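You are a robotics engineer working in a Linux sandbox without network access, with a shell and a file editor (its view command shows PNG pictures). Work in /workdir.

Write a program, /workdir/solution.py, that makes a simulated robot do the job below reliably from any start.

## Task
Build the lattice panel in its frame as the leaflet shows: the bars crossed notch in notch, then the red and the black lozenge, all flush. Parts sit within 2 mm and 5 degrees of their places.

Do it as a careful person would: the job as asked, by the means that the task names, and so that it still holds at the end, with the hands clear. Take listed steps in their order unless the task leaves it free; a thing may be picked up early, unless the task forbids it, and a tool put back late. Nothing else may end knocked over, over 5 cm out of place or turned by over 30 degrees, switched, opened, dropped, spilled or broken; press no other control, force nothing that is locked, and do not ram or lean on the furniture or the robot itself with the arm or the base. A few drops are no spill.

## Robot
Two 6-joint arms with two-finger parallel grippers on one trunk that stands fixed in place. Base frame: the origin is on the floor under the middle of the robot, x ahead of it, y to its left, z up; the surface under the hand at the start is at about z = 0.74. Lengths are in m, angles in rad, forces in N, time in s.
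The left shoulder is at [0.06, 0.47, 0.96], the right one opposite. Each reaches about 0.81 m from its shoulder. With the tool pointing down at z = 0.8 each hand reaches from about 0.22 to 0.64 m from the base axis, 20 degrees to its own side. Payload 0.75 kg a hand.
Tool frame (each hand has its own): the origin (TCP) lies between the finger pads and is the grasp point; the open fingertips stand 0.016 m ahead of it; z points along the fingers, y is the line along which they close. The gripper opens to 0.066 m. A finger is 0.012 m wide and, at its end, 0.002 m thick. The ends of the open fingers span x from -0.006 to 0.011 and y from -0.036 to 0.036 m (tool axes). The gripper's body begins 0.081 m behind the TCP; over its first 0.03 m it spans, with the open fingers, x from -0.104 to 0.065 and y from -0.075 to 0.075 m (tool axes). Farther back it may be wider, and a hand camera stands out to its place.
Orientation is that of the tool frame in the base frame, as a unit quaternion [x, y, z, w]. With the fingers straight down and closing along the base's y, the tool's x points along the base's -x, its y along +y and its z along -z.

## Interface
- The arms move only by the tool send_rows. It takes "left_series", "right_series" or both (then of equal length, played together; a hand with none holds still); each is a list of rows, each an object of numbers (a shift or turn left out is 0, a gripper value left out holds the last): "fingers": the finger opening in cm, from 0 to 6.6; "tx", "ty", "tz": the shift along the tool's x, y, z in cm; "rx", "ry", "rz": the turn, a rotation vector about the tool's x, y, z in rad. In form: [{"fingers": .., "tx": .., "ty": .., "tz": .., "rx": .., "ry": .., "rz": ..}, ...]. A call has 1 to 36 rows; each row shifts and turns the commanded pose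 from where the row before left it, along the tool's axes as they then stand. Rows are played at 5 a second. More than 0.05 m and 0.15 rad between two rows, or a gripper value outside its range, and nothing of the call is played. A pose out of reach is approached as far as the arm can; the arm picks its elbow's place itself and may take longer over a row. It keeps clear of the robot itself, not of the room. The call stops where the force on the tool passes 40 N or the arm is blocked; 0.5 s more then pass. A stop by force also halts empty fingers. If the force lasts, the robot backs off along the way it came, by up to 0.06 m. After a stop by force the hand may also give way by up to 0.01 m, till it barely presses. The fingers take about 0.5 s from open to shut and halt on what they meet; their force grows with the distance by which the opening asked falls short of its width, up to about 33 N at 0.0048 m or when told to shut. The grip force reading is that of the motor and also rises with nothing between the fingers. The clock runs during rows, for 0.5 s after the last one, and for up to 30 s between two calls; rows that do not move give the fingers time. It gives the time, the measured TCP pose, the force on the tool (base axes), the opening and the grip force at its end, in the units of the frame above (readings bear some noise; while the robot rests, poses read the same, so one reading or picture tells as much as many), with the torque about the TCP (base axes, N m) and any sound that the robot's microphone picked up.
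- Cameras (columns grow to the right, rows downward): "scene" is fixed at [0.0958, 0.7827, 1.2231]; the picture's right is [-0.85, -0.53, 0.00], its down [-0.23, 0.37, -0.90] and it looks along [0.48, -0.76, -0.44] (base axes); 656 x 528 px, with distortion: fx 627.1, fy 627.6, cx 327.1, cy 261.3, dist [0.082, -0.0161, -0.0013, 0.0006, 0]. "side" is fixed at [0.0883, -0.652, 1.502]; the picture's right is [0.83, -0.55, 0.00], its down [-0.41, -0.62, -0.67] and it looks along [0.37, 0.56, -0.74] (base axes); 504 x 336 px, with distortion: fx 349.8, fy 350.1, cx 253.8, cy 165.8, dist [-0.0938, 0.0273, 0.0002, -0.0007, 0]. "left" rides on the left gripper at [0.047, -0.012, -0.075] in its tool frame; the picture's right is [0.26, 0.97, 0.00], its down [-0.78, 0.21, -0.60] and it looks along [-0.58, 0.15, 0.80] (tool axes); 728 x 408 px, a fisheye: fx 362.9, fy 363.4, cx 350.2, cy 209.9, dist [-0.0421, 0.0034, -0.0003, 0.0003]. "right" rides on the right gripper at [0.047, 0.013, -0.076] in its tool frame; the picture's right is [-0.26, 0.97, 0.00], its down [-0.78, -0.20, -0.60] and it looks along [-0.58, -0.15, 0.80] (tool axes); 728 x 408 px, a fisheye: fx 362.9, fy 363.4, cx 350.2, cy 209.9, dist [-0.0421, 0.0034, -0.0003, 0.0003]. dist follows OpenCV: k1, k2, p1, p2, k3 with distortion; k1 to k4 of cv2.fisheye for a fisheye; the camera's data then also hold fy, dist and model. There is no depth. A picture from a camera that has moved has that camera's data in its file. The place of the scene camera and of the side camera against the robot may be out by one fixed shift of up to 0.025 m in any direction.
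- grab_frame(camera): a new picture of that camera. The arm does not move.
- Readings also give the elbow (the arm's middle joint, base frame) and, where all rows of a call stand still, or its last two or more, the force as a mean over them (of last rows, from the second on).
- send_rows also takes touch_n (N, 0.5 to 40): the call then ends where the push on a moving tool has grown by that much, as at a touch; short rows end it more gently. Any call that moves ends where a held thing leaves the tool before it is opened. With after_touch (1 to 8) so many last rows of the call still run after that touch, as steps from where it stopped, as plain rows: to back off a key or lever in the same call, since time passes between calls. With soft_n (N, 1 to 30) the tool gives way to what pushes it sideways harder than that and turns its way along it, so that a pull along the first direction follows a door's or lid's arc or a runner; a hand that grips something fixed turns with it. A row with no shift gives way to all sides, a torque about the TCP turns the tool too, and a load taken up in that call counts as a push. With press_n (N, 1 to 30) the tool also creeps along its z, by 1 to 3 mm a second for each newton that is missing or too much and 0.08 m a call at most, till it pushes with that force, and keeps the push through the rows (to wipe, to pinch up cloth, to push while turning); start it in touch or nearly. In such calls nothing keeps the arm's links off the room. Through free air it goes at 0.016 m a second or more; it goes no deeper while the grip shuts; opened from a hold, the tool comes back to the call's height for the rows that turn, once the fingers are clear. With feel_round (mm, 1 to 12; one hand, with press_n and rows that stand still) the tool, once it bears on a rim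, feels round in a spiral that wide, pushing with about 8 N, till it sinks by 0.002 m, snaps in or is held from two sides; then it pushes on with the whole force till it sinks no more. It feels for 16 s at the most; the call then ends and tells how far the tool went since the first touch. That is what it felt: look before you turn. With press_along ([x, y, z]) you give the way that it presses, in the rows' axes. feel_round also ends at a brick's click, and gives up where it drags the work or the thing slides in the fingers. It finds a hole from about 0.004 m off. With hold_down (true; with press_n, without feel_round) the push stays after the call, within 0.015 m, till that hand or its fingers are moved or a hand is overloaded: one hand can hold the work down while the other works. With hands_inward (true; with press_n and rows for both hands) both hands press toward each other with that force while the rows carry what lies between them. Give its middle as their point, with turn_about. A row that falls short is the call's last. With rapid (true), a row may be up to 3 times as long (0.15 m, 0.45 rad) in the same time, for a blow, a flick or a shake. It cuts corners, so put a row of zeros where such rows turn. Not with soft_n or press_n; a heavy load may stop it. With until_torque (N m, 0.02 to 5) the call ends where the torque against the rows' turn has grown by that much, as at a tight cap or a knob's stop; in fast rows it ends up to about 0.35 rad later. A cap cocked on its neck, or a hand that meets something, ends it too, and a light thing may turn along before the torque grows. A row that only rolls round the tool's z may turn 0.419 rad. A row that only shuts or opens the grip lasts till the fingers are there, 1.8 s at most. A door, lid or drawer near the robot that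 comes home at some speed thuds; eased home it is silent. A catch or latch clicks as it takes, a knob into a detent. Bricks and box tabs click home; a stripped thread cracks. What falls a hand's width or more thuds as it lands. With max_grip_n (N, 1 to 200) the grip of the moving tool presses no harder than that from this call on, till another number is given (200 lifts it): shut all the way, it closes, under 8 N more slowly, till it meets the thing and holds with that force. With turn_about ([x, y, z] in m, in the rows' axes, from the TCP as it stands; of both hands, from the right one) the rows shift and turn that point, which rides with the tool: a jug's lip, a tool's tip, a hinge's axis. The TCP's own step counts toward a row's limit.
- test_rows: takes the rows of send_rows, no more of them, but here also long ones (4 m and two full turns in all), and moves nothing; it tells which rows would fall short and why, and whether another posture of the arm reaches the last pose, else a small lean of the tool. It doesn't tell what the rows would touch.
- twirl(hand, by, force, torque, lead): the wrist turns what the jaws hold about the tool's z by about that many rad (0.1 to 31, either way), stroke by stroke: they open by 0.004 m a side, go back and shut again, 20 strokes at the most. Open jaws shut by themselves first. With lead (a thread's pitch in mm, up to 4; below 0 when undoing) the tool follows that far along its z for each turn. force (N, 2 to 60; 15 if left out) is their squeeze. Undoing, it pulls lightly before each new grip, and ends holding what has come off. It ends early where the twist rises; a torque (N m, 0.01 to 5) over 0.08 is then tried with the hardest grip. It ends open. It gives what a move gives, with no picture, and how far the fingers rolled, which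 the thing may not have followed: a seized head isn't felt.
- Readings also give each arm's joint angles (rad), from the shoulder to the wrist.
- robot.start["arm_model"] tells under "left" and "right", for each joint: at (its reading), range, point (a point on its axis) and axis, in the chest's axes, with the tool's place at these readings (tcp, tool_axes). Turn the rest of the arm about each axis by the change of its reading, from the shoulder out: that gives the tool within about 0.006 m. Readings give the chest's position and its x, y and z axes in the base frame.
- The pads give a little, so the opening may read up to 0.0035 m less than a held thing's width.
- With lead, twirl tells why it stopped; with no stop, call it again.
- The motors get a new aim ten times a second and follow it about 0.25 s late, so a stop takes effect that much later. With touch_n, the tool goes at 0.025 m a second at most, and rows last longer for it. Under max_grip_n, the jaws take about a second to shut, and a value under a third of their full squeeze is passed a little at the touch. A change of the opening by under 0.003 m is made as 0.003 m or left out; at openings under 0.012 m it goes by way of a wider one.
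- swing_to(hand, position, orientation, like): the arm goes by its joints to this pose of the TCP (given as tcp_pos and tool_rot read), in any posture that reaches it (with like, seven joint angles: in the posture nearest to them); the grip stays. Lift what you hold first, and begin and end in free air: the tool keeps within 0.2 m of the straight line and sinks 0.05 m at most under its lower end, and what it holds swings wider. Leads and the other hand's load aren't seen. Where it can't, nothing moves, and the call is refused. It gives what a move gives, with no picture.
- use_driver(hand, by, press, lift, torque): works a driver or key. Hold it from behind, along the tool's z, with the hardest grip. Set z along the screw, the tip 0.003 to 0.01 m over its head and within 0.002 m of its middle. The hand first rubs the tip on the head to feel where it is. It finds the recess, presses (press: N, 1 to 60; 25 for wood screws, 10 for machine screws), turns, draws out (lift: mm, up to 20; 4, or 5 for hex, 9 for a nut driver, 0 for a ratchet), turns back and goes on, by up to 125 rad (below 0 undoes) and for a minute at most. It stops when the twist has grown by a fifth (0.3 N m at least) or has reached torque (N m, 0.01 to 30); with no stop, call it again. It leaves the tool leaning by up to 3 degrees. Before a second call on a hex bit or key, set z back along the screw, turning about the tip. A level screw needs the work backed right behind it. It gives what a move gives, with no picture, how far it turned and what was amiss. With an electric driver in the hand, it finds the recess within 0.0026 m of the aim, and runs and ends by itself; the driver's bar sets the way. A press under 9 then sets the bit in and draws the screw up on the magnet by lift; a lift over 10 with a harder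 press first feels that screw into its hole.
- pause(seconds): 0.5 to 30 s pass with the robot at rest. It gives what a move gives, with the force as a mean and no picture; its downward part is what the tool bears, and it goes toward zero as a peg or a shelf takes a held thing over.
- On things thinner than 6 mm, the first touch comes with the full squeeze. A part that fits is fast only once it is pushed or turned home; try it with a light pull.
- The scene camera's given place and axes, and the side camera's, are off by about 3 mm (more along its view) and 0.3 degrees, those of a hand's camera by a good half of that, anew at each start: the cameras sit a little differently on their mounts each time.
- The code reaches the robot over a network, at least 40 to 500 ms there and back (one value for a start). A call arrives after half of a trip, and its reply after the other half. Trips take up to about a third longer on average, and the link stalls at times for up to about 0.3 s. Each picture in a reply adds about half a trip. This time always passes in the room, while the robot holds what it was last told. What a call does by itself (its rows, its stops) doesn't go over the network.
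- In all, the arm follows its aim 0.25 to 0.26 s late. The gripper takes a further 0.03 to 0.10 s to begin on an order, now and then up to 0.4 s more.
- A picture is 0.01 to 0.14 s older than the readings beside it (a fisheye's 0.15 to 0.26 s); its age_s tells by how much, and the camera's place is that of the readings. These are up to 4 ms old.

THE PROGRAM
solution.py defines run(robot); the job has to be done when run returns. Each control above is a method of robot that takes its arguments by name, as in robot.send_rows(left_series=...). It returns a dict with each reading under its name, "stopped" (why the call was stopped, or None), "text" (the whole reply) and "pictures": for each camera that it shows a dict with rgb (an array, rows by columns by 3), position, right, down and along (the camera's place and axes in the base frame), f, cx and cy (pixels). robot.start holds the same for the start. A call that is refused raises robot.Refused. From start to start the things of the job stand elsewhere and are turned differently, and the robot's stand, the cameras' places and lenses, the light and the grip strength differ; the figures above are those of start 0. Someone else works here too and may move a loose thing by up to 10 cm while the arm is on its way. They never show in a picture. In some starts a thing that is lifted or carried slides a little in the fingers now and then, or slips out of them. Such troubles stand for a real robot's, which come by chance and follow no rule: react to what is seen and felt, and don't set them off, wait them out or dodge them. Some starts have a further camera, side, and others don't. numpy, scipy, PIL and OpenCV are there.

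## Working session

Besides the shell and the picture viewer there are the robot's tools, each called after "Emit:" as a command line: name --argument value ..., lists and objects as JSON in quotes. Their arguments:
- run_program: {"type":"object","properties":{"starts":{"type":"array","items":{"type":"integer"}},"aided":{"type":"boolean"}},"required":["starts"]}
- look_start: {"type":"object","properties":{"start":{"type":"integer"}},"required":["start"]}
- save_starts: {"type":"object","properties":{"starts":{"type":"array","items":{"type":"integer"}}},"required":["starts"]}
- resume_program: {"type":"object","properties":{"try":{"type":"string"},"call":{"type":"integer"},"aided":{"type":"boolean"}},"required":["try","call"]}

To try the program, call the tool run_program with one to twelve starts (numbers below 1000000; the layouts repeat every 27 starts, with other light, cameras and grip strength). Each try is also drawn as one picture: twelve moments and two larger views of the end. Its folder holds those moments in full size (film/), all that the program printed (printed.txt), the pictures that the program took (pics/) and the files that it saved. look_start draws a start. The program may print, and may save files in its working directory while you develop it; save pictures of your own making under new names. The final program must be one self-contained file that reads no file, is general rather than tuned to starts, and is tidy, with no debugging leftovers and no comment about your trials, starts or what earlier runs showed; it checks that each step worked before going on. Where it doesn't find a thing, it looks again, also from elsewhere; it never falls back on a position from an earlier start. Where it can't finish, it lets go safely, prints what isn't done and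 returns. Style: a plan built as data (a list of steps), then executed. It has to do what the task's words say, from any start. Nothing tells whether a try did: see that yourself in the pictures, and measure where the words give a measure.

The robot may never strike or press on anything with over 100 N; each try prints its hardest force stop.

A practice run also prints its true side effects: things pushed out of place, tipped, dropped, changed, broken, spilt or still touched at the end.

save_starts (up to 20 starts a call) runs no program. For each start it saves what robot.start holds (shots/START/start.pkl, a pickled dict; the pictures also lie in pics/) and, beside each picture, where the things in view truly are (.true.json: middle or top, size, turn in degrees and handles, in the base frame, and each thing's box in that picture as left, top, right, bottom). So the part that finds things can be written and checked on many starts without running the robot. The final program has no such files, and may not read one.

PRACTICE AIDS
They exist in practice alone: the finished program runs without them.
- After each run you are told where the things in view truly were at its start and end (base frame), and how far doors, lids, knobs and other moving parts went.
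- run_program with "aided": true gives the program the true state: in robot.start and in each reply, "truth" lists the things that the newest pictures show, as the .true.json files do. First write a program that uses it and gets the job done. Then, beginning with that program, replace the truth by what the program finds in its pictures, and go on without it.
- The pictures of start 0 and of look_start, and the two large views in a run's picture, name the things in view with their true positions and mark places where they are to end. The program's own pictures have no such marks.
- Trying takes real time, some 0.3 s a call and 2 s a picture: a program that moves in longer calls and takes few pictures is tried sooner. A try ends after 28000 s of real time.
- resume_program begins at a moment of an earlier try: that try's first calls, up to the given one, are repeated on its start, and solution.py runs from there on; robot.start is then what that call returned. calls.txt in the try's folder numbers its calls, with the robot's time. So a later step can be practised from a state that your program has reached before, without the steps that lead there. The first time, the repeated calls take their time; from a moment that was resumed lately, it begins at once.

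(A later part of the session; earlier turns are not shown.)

```bash
cd /workdir && cat src/z_main.py && cat src/d_scene.py
```

```text
# ---------------------------------------------------------------- the steps

def look_over(bench):
    """Photographs the table, calibrates both arms on the frame and takes stock."""
    views = []
    for hand in ("right", "left"):
        bench.arms[hand].jump(resting_pose(hand))
    for arm in bench.arms.values():
        own = bench.take_views(arm, TABLE_VIEWS)
        arm.model.cast = colour_cast(own)
        views += [view.calibrate(arm.model) for view in own]
        views += bench.take_views(arm, FRAME_VIEWS, find_frame(views)[1][:2, 3])
    models, bench.frame, sightings = calibrate(views, {hand: arm.model for hand, arm in bench.arms.items()})
    for hand, arm in bench.arms.items():
        if sum(view.hand == hand for view, *_ in sightings) < 2:
            raise Trouble(f"the {hand} camera does not make out the frame")
    for hand, arm in bench.arms.items():
        arm.model = models[hand]
    note("cal", models={h: vars(models[h]) for h in HANDS}, frame=bench.frame, n=len(sightings))  # dbg
    bench.home = bench.frame
    bench.take_stock(views)


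def look_again(bench):
    """Finds the frame and the loose parts anew, from other places than the last time."""
    bench.surveys += 1
    origin = 0.035 * turn(Z * 2.4 * bench.surveys)[:2, 0]
    views = [view for arm in bench.arms.values() for view in bench.take_views(arm, TABLE_VIEWS, origin)]
    rough = find_frame(views)[1]
    rough = level(*rough[:3, 3], yaw_of(bench.frame) + wrap(yaw_of(rough) - yaw_of(bench.frame), np.pi / 2))
    moved = gap(rough, bench.frame)
    if norm(moved[:2]) > 6 * MM or abs(moved[5]) > 3 * DEG:
        bench.frame = rough
    if norm(moved[:2]) > 20 * MM:
        bench.home = nudged(bench.home, moved)
    for arm in bench.arms.values():
        views += bench.take_views(arm, FRAME_VIEWS[1:3], bench.frame[:2, 3])
        sight_frame(bench, views[-2], arm.held and arm.held.moved(views[-2].tool))
    bench.astray = [lost for lost in bench.astray if bench.lacking(lost.kind) > 0 and not trace(bench, lost)]
    bench.take_stock(views)
    bench.astray = [lost for lost in bench.astray if bench.lacking(lost.kind) > 0]


def get_hold(bench, choose):
    """Gets a part into a hand by the way that choose() names; gives that arm."""
    for _ in range(6):
        take = choose()
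        if take is None or not np.isfinite(take.cost):
            raise Trouble("no such part is in sight and within reach")
        if take.grip is None:
            push_clear(bench, take.part)
        elif pick(bench, take):
            return take.arm
    raise Trouble("the part cannot be taken")


def move_frame(bench, shift):
    """Stands aside what is in the way, then shifts the frame."""
    for part in in_the_way(bench, shift):
        arm = get_hold(bench, lambda: best_take(bench, part))
        spots, costs = free_spots(bench, arm.held, [swept_block(bench, shift)])
        set_down(bench, arm, spots, costs + 3 * norm(spots[:, :2, 3] - bench.frame[:2, 3] - shift[:2]))
    drag_frame(bench, shift)


def bring_within_reach(bench, slots):
    shift = best_shift(bench, slots)
    if shift.any():
        move_frame(bench, shift)


def fill(bench, slot):
    """Fetches a part for the slot and fits it, standing it down for a new grip or the other hand where that helps."""
    for part in [part for part in bench.loose if part.lies_like(slot.moved(bench.frame))]:     # it fell into its place
        bench.loose.remove(part)
        bench.astray.append(part)
        see_home(bench, slot)
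    reachable = any(np.isfinite(seat_costs(bench, arm, slot, grips(slot)[0]).min()) for arm in bench.arms.values())
    if slot not in bench.filled and not reachable:
        bring_within_reach(bench, [slot] + [other for other in SLOTS if other is not slot and other not in bench.filled])
    for _ in range(5):
        if slot in bench.filled:
            return
        relay = Relay(bench, slot)
        parts = [part for part in bench.loose if part.kind == slot.kind and (part.flat or part.roll == slot.roll)]
        parts = [part for part in parts if part.traced or bench.floor_under(part) == PANEL] or parts
        arm = get_hold(bench, lambda: min((best_take(bench, part, relay.finish) for part in parts),
                                          key=lambda take: take.cost, default=None))
        if arm.held.flat:
            if not np.isfinite(passing_costs(arm, arm.held, inverse(arm.held.place)[None], slot)[0]):
                set_down(bench, arm, *laying_spots(bench, arm.held.moved(arm.tool), slot))
                continue
            arm = hand_over(bench, arm)
        grip = inverse(arm.held.place)[None]
        by_spot = (relay.onward + spot_costs(bench, arm, relay.spots, grip)[..., 0]).min(initial=np.inf)
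        if held_seat_costs(bench, arm, slot).min() < by_spot + 1 and insert(bench, arm, slot):
            see_home(bench, slot)
        else:
            relay = Relay(bench, slot)
            set_down(bench, arm, relay.spots, relay.onward + 1.5 * norm(relay.spots[:, :2, 3] - arm.tool[:2, 3]))
    if slot not in bench.filled:
        raise Trouble("the part does not go in")


def put_frame_back(bench):
    shift = 0 * X if bench.home is None else gap(bench.home, bench.frame)[:3] * (1, 1, 0)
    if norm(shift) > 25 * MM:
        shares = [share for share in np.arange(0.9, 0.1, -0.1) if can_shift(bench, share * shift)]
        if shares:
            move_frame(bench, shift * shares[0])


def withdraw(bench):
    for arm in bench.arms.values():
        bench.travel(arm, resting_pose(arm.hand), OPEN, alone=False)


def lift_hands(bench):
    """Opens a hand that has no proper hold, and lifts both clear."""
    for arm in bench.arms.values():
        if not holds(arm):
            bench.astray += [arm.held.moved(arm.tool)] if arm.held else []
            arm.held = None
            arm.set_fingers(min(OPEN, max(arm.opening + 8 * MM, RELEASE)))
    for arm in bench.arms.values():
        if arm.tool[2, 3] < 0.85:
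            arm.glide(raised(arm.tool, 45 * MM))
        arm.jump(bench.cleared(arm, raised(arm.tool, 10 * MM)))


def empty_hands(bench):
    for arm in bench.arms.values():
        if holds(arm):
            spots, costs = free_spots(bench, arm.held)
            set_down(bench, arm, spots, costs + 3 * norm(spots[:, :2, 3] - arm.tool[:2, 3]))


@dataclass
class Step:
    text: str
    action: object
    arguments: tuple = ()


def slot_name(slot):
    name = ("lower bar", "", "upper bar")[slot.roll] if slot.kind == "bar" else NAMES[slot.kind]
    return f"{name} {[other for other in SLOTS if (other.kind, other.roll) == (slot.kind, slot.roll)].index(slot) + 1}"


PLAN = [Step("look over the table", look_over),
        Step("bring the frame within reach", bring_within_reach, (SLOTS,)),
        *[Step(f"fit {slot_name(slot)}", fill, (slot,)) for slot in SLOTS],
        Step("put the frame back", put_frame_back),
        Step("take the hands away", withdraw)]
LETTING_GO = [Step("lift the hands", lift_hands), Step("put down what they hold", empty_hands)]
GIVING_UP = [*LETTING_GO, PLAN[-2], *LETTING_GO, PLAN[-1]]


def attempt(robot, bench, step, tries=7):
    """Does a step. After any trouble it looks again, puts down what it holds and has another go."""
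    for count in range(tries):
        try:
            if count:
                lift_hands(bench)
            if count and bench.home is not None:
                look_again(bench)
                empty_hands(bench)
            note("step", text=step.text)  # dbg
            step.action(bench, *step.arguments)
            return True
        except (Trouble, robot.Refused, ValueError, IndexError) as trouble:     # the last two: a search found nothing
            print(f"{step.text}: {trouble}")
            note("trouble", text=str(trouble))  # dbg
            if isinstance(trouble, (ValueError, IndexError)): print(__import__("traceback").format_exc()[-700:])  # dbg
    return False


def run(robot):
    bench = Bench({hand: Arm(robot, hand) for hand in HANDS})
    for index, step in enumerate(PLAN):
        if not attempt(robot, bench, step):
            print("Not done: " + ", ".join(left.text for left in PLAN[index:-1]))
            for last in GIVING_UP:
                attempt(robot, bench, last, 1)
            return
    print("The panel is built.")


# ---------------------------------------------------------------- parts, slots and obstacles

HALF_TURNS = np.array([np.eye(4), spin(Z, np.pi)])
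FIXTURE_TOP, SLOT_FLOOR = TABLE + 10 * MM, TABLE + 6 * MM
LEAFLET_SLOPE = 65 * DEG
SHOWS_TABLE, PLAINLY_TABLE = 0.4, 0.66


@dataclass(eq=False)
class Part:
    """A bar or a slat. Its place has z up; roll counts its quarter turns about its length (2: notches down)."""
    kind: str
    place: np.ndarray
    roll: int = 0
    traced: bool = False    # it went astray, and close looks from several sides have found it

    def __post_init__(self):
        self.roll %= 4 if self.kind == "bar" else 2

    @property
    def shape(self):
        return SHAPES[self.kind]

    @property
    def pose(self):
        return self.place @ spin(X, self.roll * np.pi / 2)

    @pose.setter
    def pose(self, value):
        self.place = value @ spin(X, -self.roll * np.pi / 2)

    @property
    def flat(self):
        return self.roll % 2 == 1

    @property
    def size(self):
        return self.shape.size[[0, 2, 1] if self.flat else [0, 1, 2]]

    @property
    def outline(self):
        """Points along its four long edges, in the axes of its place."""
        return np.array(list(itertools.product(np.linspace(-1, 1, 9), (-1, 1), (-1, 1)))) * self.size / 2

    def at(self, place):
        return Part(self.kind, place, self.roll)

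    def moved(self, by):
        return self.at(by @ self.place)

    def turned(self):
        """The same part, with its place's x the other way."""
        return Part(self.kind, self.place @ HALF_TURNS[1], -self.roll)

    def lies_like(self, other):
        ends = carry(inverse(other.place) @ self.place, np.outer((-0.5, 0.5), X * self.size[0]))
        return (self.kind, self.roll) == (other.kind, other.roll) and np.abs(np.abs(ends) - X * self.size[0] / 2).max() < 3 * MM


def slat_slots(kind, cells):
    return [Part(kind, level(x * PITCH / 2, y * PITCH / 2, -10.5 * MM, -45 * DEG * np.sign(x * y))) for x, y in cells]


SLOTS = ([Part("bar", level(k * PITCH, 0, -10 * MM, 90 * DEG)) for k in (1, 0, -1)]
         + [Part("bar", level(0, k * PITCH, -10 * MM, 0), 2) for k in (-1, 0, 1)]
         + slat_slots("red", [(1, 1), (-1, -1), (1, -1), (-1, 1)])
         + slat_slots("black", [(3, 1), (1, 3), (-1, -3), (-3, -1), (3, -1), (1, -3), (-1, 3), (-3, 1)]))


def blocks_of(things):
    """The blocks of (shape, pose) pairs, as planes in the base frame."""
    out = [np.zeros((0, 8, 4))]
    for shape, place in things:
        normals = shape.blocks[..., :3] @ place[:3, :3].T
        out.append(np.dstack([normals, shape.blocks[..., 3] + normals @ place[:3, 3]]))
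    return np.concatenate(out)


@functools.lru_cache
def frame_with(bars):
    """The shape of the frame with bars in these slots."""
    shape = copy.copy(SHAPES["frame"])
    edges = [slot.shape.edges[::2] @ slot.pose[:3, :3].T + np.outer((1, 0, 0, 0), slot.pose[:3, 3]) for slot in bars]
    shape.edges = np.concatenate([shape.edges] + edges)
    shape.blocks = np.concatenate([shape.blocks, blocks_of([(slot.shape, slot.pose) for slot in bars])])
    return shape


def distance_to(blocks, points):
    """How far each point lies outside the nearest block; negative inside one."""
    out = np.full(points.shape[:-1], np.inf)
    for planes in blocks:
        out = np.minimum(out, (points @ planes[:, :3].T - planes[:, 3]).max(-1))
    return out


def upright_block(points, top):
    """The smallest box round these points of the table."""
    corners = cv2.boxPoints(cv2.minAreaRect((points / MM).astype(np.float32))).astype(float) * MM
    return planes_of((corners[cv2.convexHull(corners.astype(np.float32), returnPoints=False)[:, 0]], TABLE - 1, top))


def leaflet_block(points):
    """A wedge round the leaflet, given its footprint: the face that leans back, and two flanks."""
    hull = cv2.convexHull((points / MM).astype(np.float32))
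    corners = cv2.approxPolyDP(hull, 8, True)[:, 0].astype(float) * MM
    a, b = max(zip(corners, np.roll(corners, -1, 0)), key=lambda e: min(e[0][1] - e[1][1], 0.25) * 10 - e[0][0] - e[1][0])
    facing = unit(np.cross(np.r_[b - a, 0], Z))
    normals = [facing * np.sin(LEAFLET_SLOPE) + Z * np.cos(LEAFLET_SLOPE), turn(-Z * 60 * DEG) @ facing, turn(Z * 60 * DEG) @ facing]
    return np.array([np.r_[n, n @ np.r_[p, TABLE]] for n, p in zip(normals, (a, a, b))])


def areas(ground, mask):
    """The connected stretches of a map as sets of points, largest first, without threads and slivers."""
    count, labels = cv2.connectedComponents(cv2.morphologyEx(mask.astype(np.uint8), cv2.MORPH_OPEN, np.ones((5, 5), np.uint8)))
    found = sorted((ground.points[labels == k] for k in range(1, count)), key=len, reverse=True)
    return [area for area in found if min(cv2.minAreaRect(area.astype(np.float32))[1]) > 22 * MM]


def stands_on_fixture(ground, bare, place, length):
    """Whether something covers the table on both sides of a part, as the rack and the board do."""
    along = np.arange(-length / 2, length / 2, CELL)[:, None] * X
    sides = [lookup(bare, ground.cells(carry(place, along + side * 17 * MM * Y))) for side in (1, -1)]
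    return (np.maximum(*sides) < SHOWS_TABLE).sum() * CELL > min(0.4 * length, 30 * MM)


def find_fixtures(ground, bare, table, things):
    """Blocks for what covers the table besides the known things: the low fixtures, and the leaflet."""
    points = ground.at_height(TABLE + 5 * MM)
    unexplained = (distance_to(table, points) < -15 * MM) & (distance_to(things, points) > 6 * MM)
    far = areas(ground, unexplained & (bare < PLAINLY_TABLE) & (points[..., 0] > 0.6))
    leaflet = [leaflet_block(area) for area in far if area[:, 0].max() > 0.88 and np.ptp(area[:, 1]) > 0.3][:1]
    low = areas(ground, unexplained & (bare < SHOWS_TABLE) & (distance_to(leaflet, points) > 10 * MM))
    return np.reshape([upright_block(area, FIXTURE_TOP) for area in low], (-1, 8, 4)), np.reshape(leaflet, (-1, 3, 4))


def showing(views, part, count):
    """The nearest views that show most of a part."""
    views = [v for v in views if lookup(v.clear, v.pixels(carry(part.place, part.outline * 0.8))).mean() > 0.6]
    return sorted(views, key=lambda v: norm(v.eye - part.place[:3, 3]))[:count]


def level_guesses(kind, rough, floor):
    """The ways a part can lie level on this floor. Only one that stands on edge goes into a fixture's slot."""
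    guesses = [Part(kind, rough, roll) for roll in range(4 if kind == "bar" else 2)]
    return [part.at(level(*rough[:2, 3], (FIXTURE_TOP if part.flat and floor == SLOT_FLOOR else floor) + part.size[2] / 2, yaw_of(rough)))
            for part in guesses]


def recognise(views, guesses, scenery=(), shift=(4, 3, 0.5), tilt=(0.3, 0.2)):
    """The score and the part that the views bear out best, near one of the guesses; each of them has another roll."""
    options = {}
    for guess in guesses:
        part = guess.at(guess.place)
        doubt = spread(part.place, shift, (*tilt, 1 if part.kind == "bar" else 3))
        part.pose, score = search(views, part.shape, part.pose, doubt, scenery)
        options[part.roll] = score, part
    note("options", scores=[o[0] for o in options.values()])  # dbg
    on_fixture = lambda part: abs(part.place[2, 3] - part.size[2] / 2 - FIXTURE_TOP) < 2 * MM
    score, part = max(options.values(), key=lambda option: option[0] - option[1].flat * (0.1 if on_fixture(option[1]) else 0.03))
    if 0 in options and 2 in options and not part.flat:
        up, down = (notch_contrast(views, options[roll][1].pose) for roll in (0, 2))
        score, part = options[0 if up > 1.4 * down else 2]
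    return score, part


def relief(ground, blocks, margin):
    """The height of the highest block within the margin of each spot."""
    heights = np.full(ground.points.shape[:2], TABLE, np.float32)
    for planes in blocks:
        top = planes[planes[:, 2].argmax()]
        near = distance_to([planes[np.abs(planes[:, 2]) < 0.7]], ground.at_height(PANEL)) < margin
        heights = np.maximum(heights, near * ((top[3] - ground.points @ top[:2]) / top[2]).astype(np.float32))
    return heights


def resting_places(ground, heights, part, middles, yaw):
    """The places in which a part comes to rest on this relief, with its middle over these spots."""
    along = np.linspace(-0.5, 0.5, 1 + int(part.size[0] / (7 * MM)))
    places = np.repeat(spin(Z, yaw)[None], len(middles), 0)
    places[:, :2, 3] = middles
    under = lookup(heights, ground.cells(carry(places, np.outer(along, X * part.size[0]))))
    rises = np.arange(-30, 31, 2.5) * MM
    lowest = (under[:, None] - np.outer(rises, along)).max(2)
    best = (lowest + 0.01 * np.abs(rises)).argmin(1)
    places = places @ np.array([spin(Y, -np.arctan(rise / part.size[0])) for rise in rises])[best]
    places[:, 2, 3] = lowest[np.arange(len(best)), best] + part.size[2] / 2 / places[:, 2, 2]
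    return places
```

```bash
cd /workdir && sed -n 330,525p src/b_vision.py; ls runs dev; cat dev/ed.py
```

```text
def notch_contrast(views, place):
    """How clearly the views show the edges of a bar's notches where this pose puts them."""
    contrast = []
    for view in views:
        points, tangent, _, _, _ = visible_edges(view, SHAPES["bar"], place, ())
        points = points[(np.abs(tangent @ place[:3, 0]) < 0.5) & (np.abs(carry(inverse(place), points)[:, 0]) < 0.1)]
        if len(points):
            line = lookup(view.rgb, view.pixels(points[:, None] + np.linspace(-3, 3, 13)[:, None] * MM * place[:3, 0]))
            contrast += list(norm(line[:, 3:] - line[:, :-3]).max(1))
    return np.mean(contrast) if contrast else 0.0


def fit_fingers(view, mount):
    """The tool's pose in the camera's frame, from the fingers' outline."""
    view.camera = np.eye(4)
    place = guess = inverse(mount)
    edges = finger_outline(view.opening)
    for radius in (16, 8, 3, 2):
        points, tangent, outward = carry(place, edges[:, 0]), edges[:, 1] @ place[:3, :3].T, edges[:, 2] @ place[:3, :3].T
        found, normal, good = find_edges(view, "finger", points, tangent, outward, np.ones(len(points), bool), radius)
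        place, information, _ = refine(view, place, guess, spread(guess, 2, 0.3, np.zeros(3)),
                                       points[good], found[good], normal[good], radius)
    return Fit(place, information)


# ---------------------------------------------------------------- searching the table

CELL = 2 * MM


class Ground:
    """A grid over a stretch of the table, onto which pictures are laid out."""

    def __init__(self, x0, x1, y0, y1):
        self.origin = np.array([x0, y0])
        self.points = np.stack(np.meshgrid(np.arange(x0, x1, CELL), np.arange(y0, y1, CELL), indexing="ij"), -1)

    @classmethod
    def around(cls, place, half):
        x, y = place[:2, 3]
        return cls(x - half, x + half, y - half, y + half)

    def at_height(self, height):
        return np.dstack([self.points, np.full(self.points.shape[:2], height)])

    def cells(self, points):
        """Column and row of the points in a map over this grid."""
        return (points[..., 1::-1] - self.origin[::-1]) / CELL

    def bare(self, views):
        """How plainly the best view shows the table itself at each spot."""
        points, best = self.at_height(TABLE), 0
        for view in views:
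            at = view.pixels(points)
            best = np.maximum(best, lookup(view.clear, at) * view.likeness("table", at))
        return best

    def average(self, views, cue, height):
        """The cue's mean over the views at this height, and how well each spot is seen."""
        points = self.at_height(height)
        total = weights = 0
        for view in views:
            at, sight = view.pixels(points), view.eye - points
            weight = lookup(view.clear, at) * ramp(sight[..., 2] / norm(sight), 0.4, 0.85) * ramp(norm(sight), 0.75, 0.4)
            total, weights = total + weight * view.likeness(cue, at), weights + weight
        return total / (weights + 1e-6), np.minimum(weights * 4, 1)

    def matches(self, views, shape, height, yaws, count, within=np.inf):
        """The best level poses of a shape that lie apart from each other, each with a score up to 1."""
        mean, known = self.average(views, shape.cue, height)
        evidence = ((mean - 0.5) * known).astype(np.float32)
        score, yaw_at, out = np.full(evidence.shape, -1.0), np.zeros(evidence.shape), []
        for yaw in yaws:
            kernel = template(shape, yaw)
            match = cv2.filter2D(evidence, -1, kernel, borderType=cv2.BORDER_CONSTANT) + kernel.sum() / 2
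            score, yaw_at = np.maximum(match, score), np.where(match > score, yaw, yaw_at)
        score[norm(self.points - self.points.mean((0, 1))) > within] = -1
        for _ in range(count):
            at = np.unravel_index(score.argmax(), score.shape)
            place = level(*self.points[at], height, yaw_at[at])
            out.append((float(score[at]), place))
            local = np.abs((self.points - place[:2, 3]) @ place[:2, :2])
            score[(local < shape.size[:2] / 2 + (10 * MM, 15 * MM)).all(-1)] = -1
        return out


def template(shape, yaw):
    """A kernel that favours the shape's material inside its outline and none around it."""
    half = shape.size[:2] / 2
    ticks = np.arange(-int(norm(half + 16 * MM) / CELL), int(norm(half + 16 * MM) / CELL) + 1) * CELL
    local = np.stack(np.meshgrid(ticks, ticks, indexing="ij"), -1) @ turn(Z * yaw)[:2, :2]
    outside = (np.abs(local) - half).max(-1)
    if shape.cue == "frame":
        outside = np.maximum(outside, FRAME_IN - FRAME_OUT - outside)
    core = ramp(outside, 1 * MM, -1 * MM)
    around = ramp(np.abs(outside - 12 * MM), 4 * MM, 2 * MM)
    ends = around * (np.abs(local[..., 1]) < half[1]) * (shape.cue == "black")
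    return (core / core.sum() - around / around.sum() - 0.8 * ends / max(ends.sum(), 1)).astype(np.float32)


# ---------------------------------------------------------------- calibration

@dataclass
class ArmModel:
    """What turns joint readings into the true poses of a hand and its camera."""
    hand: str
    mount: np.ndarray
    offsets: np.ndarray = field(default_factory=lambda: np.zeros(9))
    cast: np.ndarray = field(default_factory=lambda: np.zeros(3))

    def tool(self, q):
        return pose(self.offsets[6:]) @ forward(self.hand, q + self.offsets[:6])

    def joints(self, tool):
        return joints(self.hand, pose(-self.offsets[6:]) @ tool) - self.offsets[:6]


def camera_spread(view, place, shift, tilt):
    """How a thing's pose seems to vary because the camera's pose is uncertain."""
    return spread(place, shift, tilt, view.eye)


def whitener(information, slack):
    return np.linalg.inv(np.linalg.cholesky(np.linalg.inv(information + 1e-3 * np.eye(6)) + slack))


def solve_arms(given, frame, sightings, finger_fits):
    """Joint offsets, camera mounts and the frame's pose that best explain the sightings."""
    prior = np.r_[np.array([15, 15, 20, 30, 30, 45]) * 1e-3, np.ones(3) * 1.5 * MM, np.ones(3) * 2 * MM, np.ones(3) * 0.3 * DEG]

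    def unpack(v):
        models = {}
        for hand, own in zip(HANDS, v[3:].reshape(2, -1) * prior):
            models[hand] = ArmModel(hand, nudged(given[hand].mount, own[9:]), own[:9], given[hand].cast)
        return models, nudged(frame, np.array([v[0], v[1], 0, 0, 0, v[2]]) * 0.03)

    def misses(v):
        models, place = unpack(v)
        out = [v]
        for view, camera, found, white in sightings:
            model = models[view.hand]
            out.append(white @ gap(camera @ inverse(model.tool(view.q) @ model.mount) @ place, found))
        for hand, found, white in finger_fits:
            out.append(white @ gap(inverse(models[hand].mount), found))
        return np.concatenate(out)

    v = np.zeros(33)
    for scale in (1e3, 30, 10, 4, 3, 3):
        miss = misses(v)
        weight = np.r_[np.ones(33), np.repeat(1 / (1 + (norm(miss[33:].reshape(-1, 6)) / scale) ** 2), 6)]
        jacobian = np.array([misses(v + 1e-4 * step) - miss for step in np.eye(33)]).T / 1e-4
        v -= np.linalg.solve(jacobian.T * weight @ jacobian, jacobian.T @ (weight * miss))
    return unpack(v)


def colour_cast(views):
    """A camera's tint, as log gains of red, green and blue, judged by the table's blue."""
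    samples = []
    for view in views:
        light, rg, gb = view.colours()
        blue = (rg + gb < -0.15) & (light > np.log(80)) & (view.clear > 0)
        samples.append(np.c_[rg[blue], gb[blue]][::20])
    rg, gb = np.median(np.concatenate(samples), 0)
    return np.array([rg + 0.11, 0, -gb - 0.20]).clip(-0.12, 0.12)


def find_frame(views):
    return Ground(0.2, 0.85, -0.35, 0.45).matches(views, SHAPES["frame"], PANEL, np.arange(-45, 45, 3) * DEG, 1)[0]


def calibrate(views, given):
    """Calibrates both arms on their pictures of the frame; gives their models and the frame's pose."""
    finger_fits = []
    for view in views:
        found = fit_fingers(view.calibrate(given[view.hand]), given[view.hand].mount)
        finger_fits.append((view.hand, found.pose, whitener(found.information, spread(found.pose, 1.0, 0.5))))
        view.calibrate(given[view.hand])
    shape, frame = SHAPES["frame"], find_frame(views)[1]
    for shift, tilt, radii in ((8, 2.5, (24, 24, 12, 12, 6, 3, 2)), (4, 1.5, (20, 12, 6, 3, 2)), (2, 0.7, (10, 5, 3, 2))):
        sightings = []
        for view in views:
            start = frame
            if shift > 5:
                yaws = yaw_of(frame) + np.arange(-6, 7, 2) * DEG
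                start = Ground.around(frame, 0.2).matches([view], shape, PANEL, yaws, 1, 0.045)[0][1]
            found = fit(view, shape, frame, camera_spread(view, frame, shift, tilt), radii=radii, start=start)
            if found.seen > 0.25 and found.support > 0.65:
                slack = camera_spread(view, frame, 0.5, 0.15) + spread(frame, 0.05, 0.02)
                sightings.append((view, view.camera, found.pose, whitener(found.information, slack)))
        models, frame = solve_arms(given, frame, sightings, finger_fits)
        for view in views:
            view.calibrate(models[view.hand])
    return models, frame, sightings

dev:
a1.py
a2.py
a3.py
a4.py
b1.py
b2.py
b3.py
b4.py
b5.py
b6.py
c1.py
c2.py
c3.py
c4.py
cont.py
d1.py
d2.py
d3.py
d4.py
d5.py
d6.py
d7.py
d8.py
d9.py
drops.py
e.py
e1.py
e2.py
e3.py
e4.py
ed.py
ends.py
ev.py
f1.py
f2.py
f3.py
f4.py
f5.py
f6.py
f7.py
f8.py
film.py
g1.py
g2.py
g3.py
h1.py
i1.py
i2.py
i3.py
i4.py
i5.py
j1.py
j2.py
j3.py
k0.py
l1.py
lint.py
m1.py
mb.py
mkres.py
moves.py
n1.py
n2.py
n3.py
o1.py
o2.py
o3.py
o4.py
o5.py
o6.py
plot.py
pp.py
q1.py
q2.py
q3.py
q4.py
q5.py
q6.py
q7.py
q8.py
q9.py
replay.py
res.py
rs.py
t1.py
t2.py
tmp.py
v0.py
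wrap.py
x1.py
x2.py
x20.py
x3.py
x4.py
x5.py

runs:
003_start14
004_start0
005_start0
006_start0
007_start1
007_start14
007_start19
007_start22
007_start26
007_start8
009_start20
009_start22
009_start3
010_start11
010_start6
011_start22
012_start0
012_start11
012_start13
012_start15
012_start16
012_start18
012_start2
012_start23
012_start24
012_start5
012_start6
012_start9
013_start11
013_start13
013_start15
013_start16
013_start18
013_start6
014_start6
015_start6
016_start6
017_start6
018_start13
019_start0
019_start1
019_start13
019_start14
019_start15
019_start19
019_start20
019_start22
019_start26
019_start3
019_start6
019_start8
020_start1
020_start13
020_start15
020_start19
020_start20
020_start22
020_start3
020_start6
020_start8
021_start3
022_start10
022_start11
022_start12
022_start16
022_start2
022_start4
022_start5
022_start7
022_start9
023_start17
023_start21
023_start23
023_start24
023_start25
023_start27
023_start30
023_start41
023_start53
024_start44
024_start48
024_start51
024_start52
024_start57
024_start60
024_start68
024_start80
024_start92
025_start14
025_start20
025_start22
025_start49
026_start22
026_start49
026_start76
027_start100
027_start101
027_start102
027_start103
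027_start108
027_start114
027_start119
027_start121
027_start123
027_start95
027_start97
027_start99
028_start97
029_start136
029_start137
029_start138
029_start139
029_start143
029_start152
029_start157
029_start158
029_start159
029_start160
029_start161
029_start178
030_start167
030_start169
030_start171
030_start172
030_start174
030_start175
030_start177
030_start181
030_start184
030_start186
030_start188
030_start189
def sub(f,a,b,c=1):
    f='/workdir/src/'+{'a':'a_geom','b':'b_vision','c':'c_arm','d':'d_scene','e':'e_bench','f':'f_routes','g':'g_skills','z':'z_main'}.get(f,f)+'.py'
    s=open(f).read();assert s.count(a)>=1,(f,a[:60]);assert c==0 or s.count(a)==1,('many',a[:60]);open(f,'w').write(s.replace(a,b))
def redef(f,name,text,indent=''):
    "replace a whole def (or class) by text"
    import re
    f='/workdir/src/'+{'a':'a_geom','b':'b_vision','c':'c_arm','d':'d_scene','e':'e_bench','f':'f_routes','g':'g_skills','z':'z_main'}.get(f,f)+'.py'
    L=open(f).read().split('\n');i=[k for k,l in enumerate(L) if re.match(indent+r'(def|class) '+name+r'\b',l)];assert len(i)==1,(name,i);i=i[0]
    j=i+1
    while j<len(L) and (not L[j].strip() or L[j].startswith(indent+' ')): j+=1
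    while not L[j-1].strip(): j-=1
    if text.strip(): L[i:j]=text.strip('\n').split('\n')
    else:
        while j<len(L) and not L[j].strip(): j+=1
        L[i:j]=[]
    open(f,'w').write('\n'.join(L))
```

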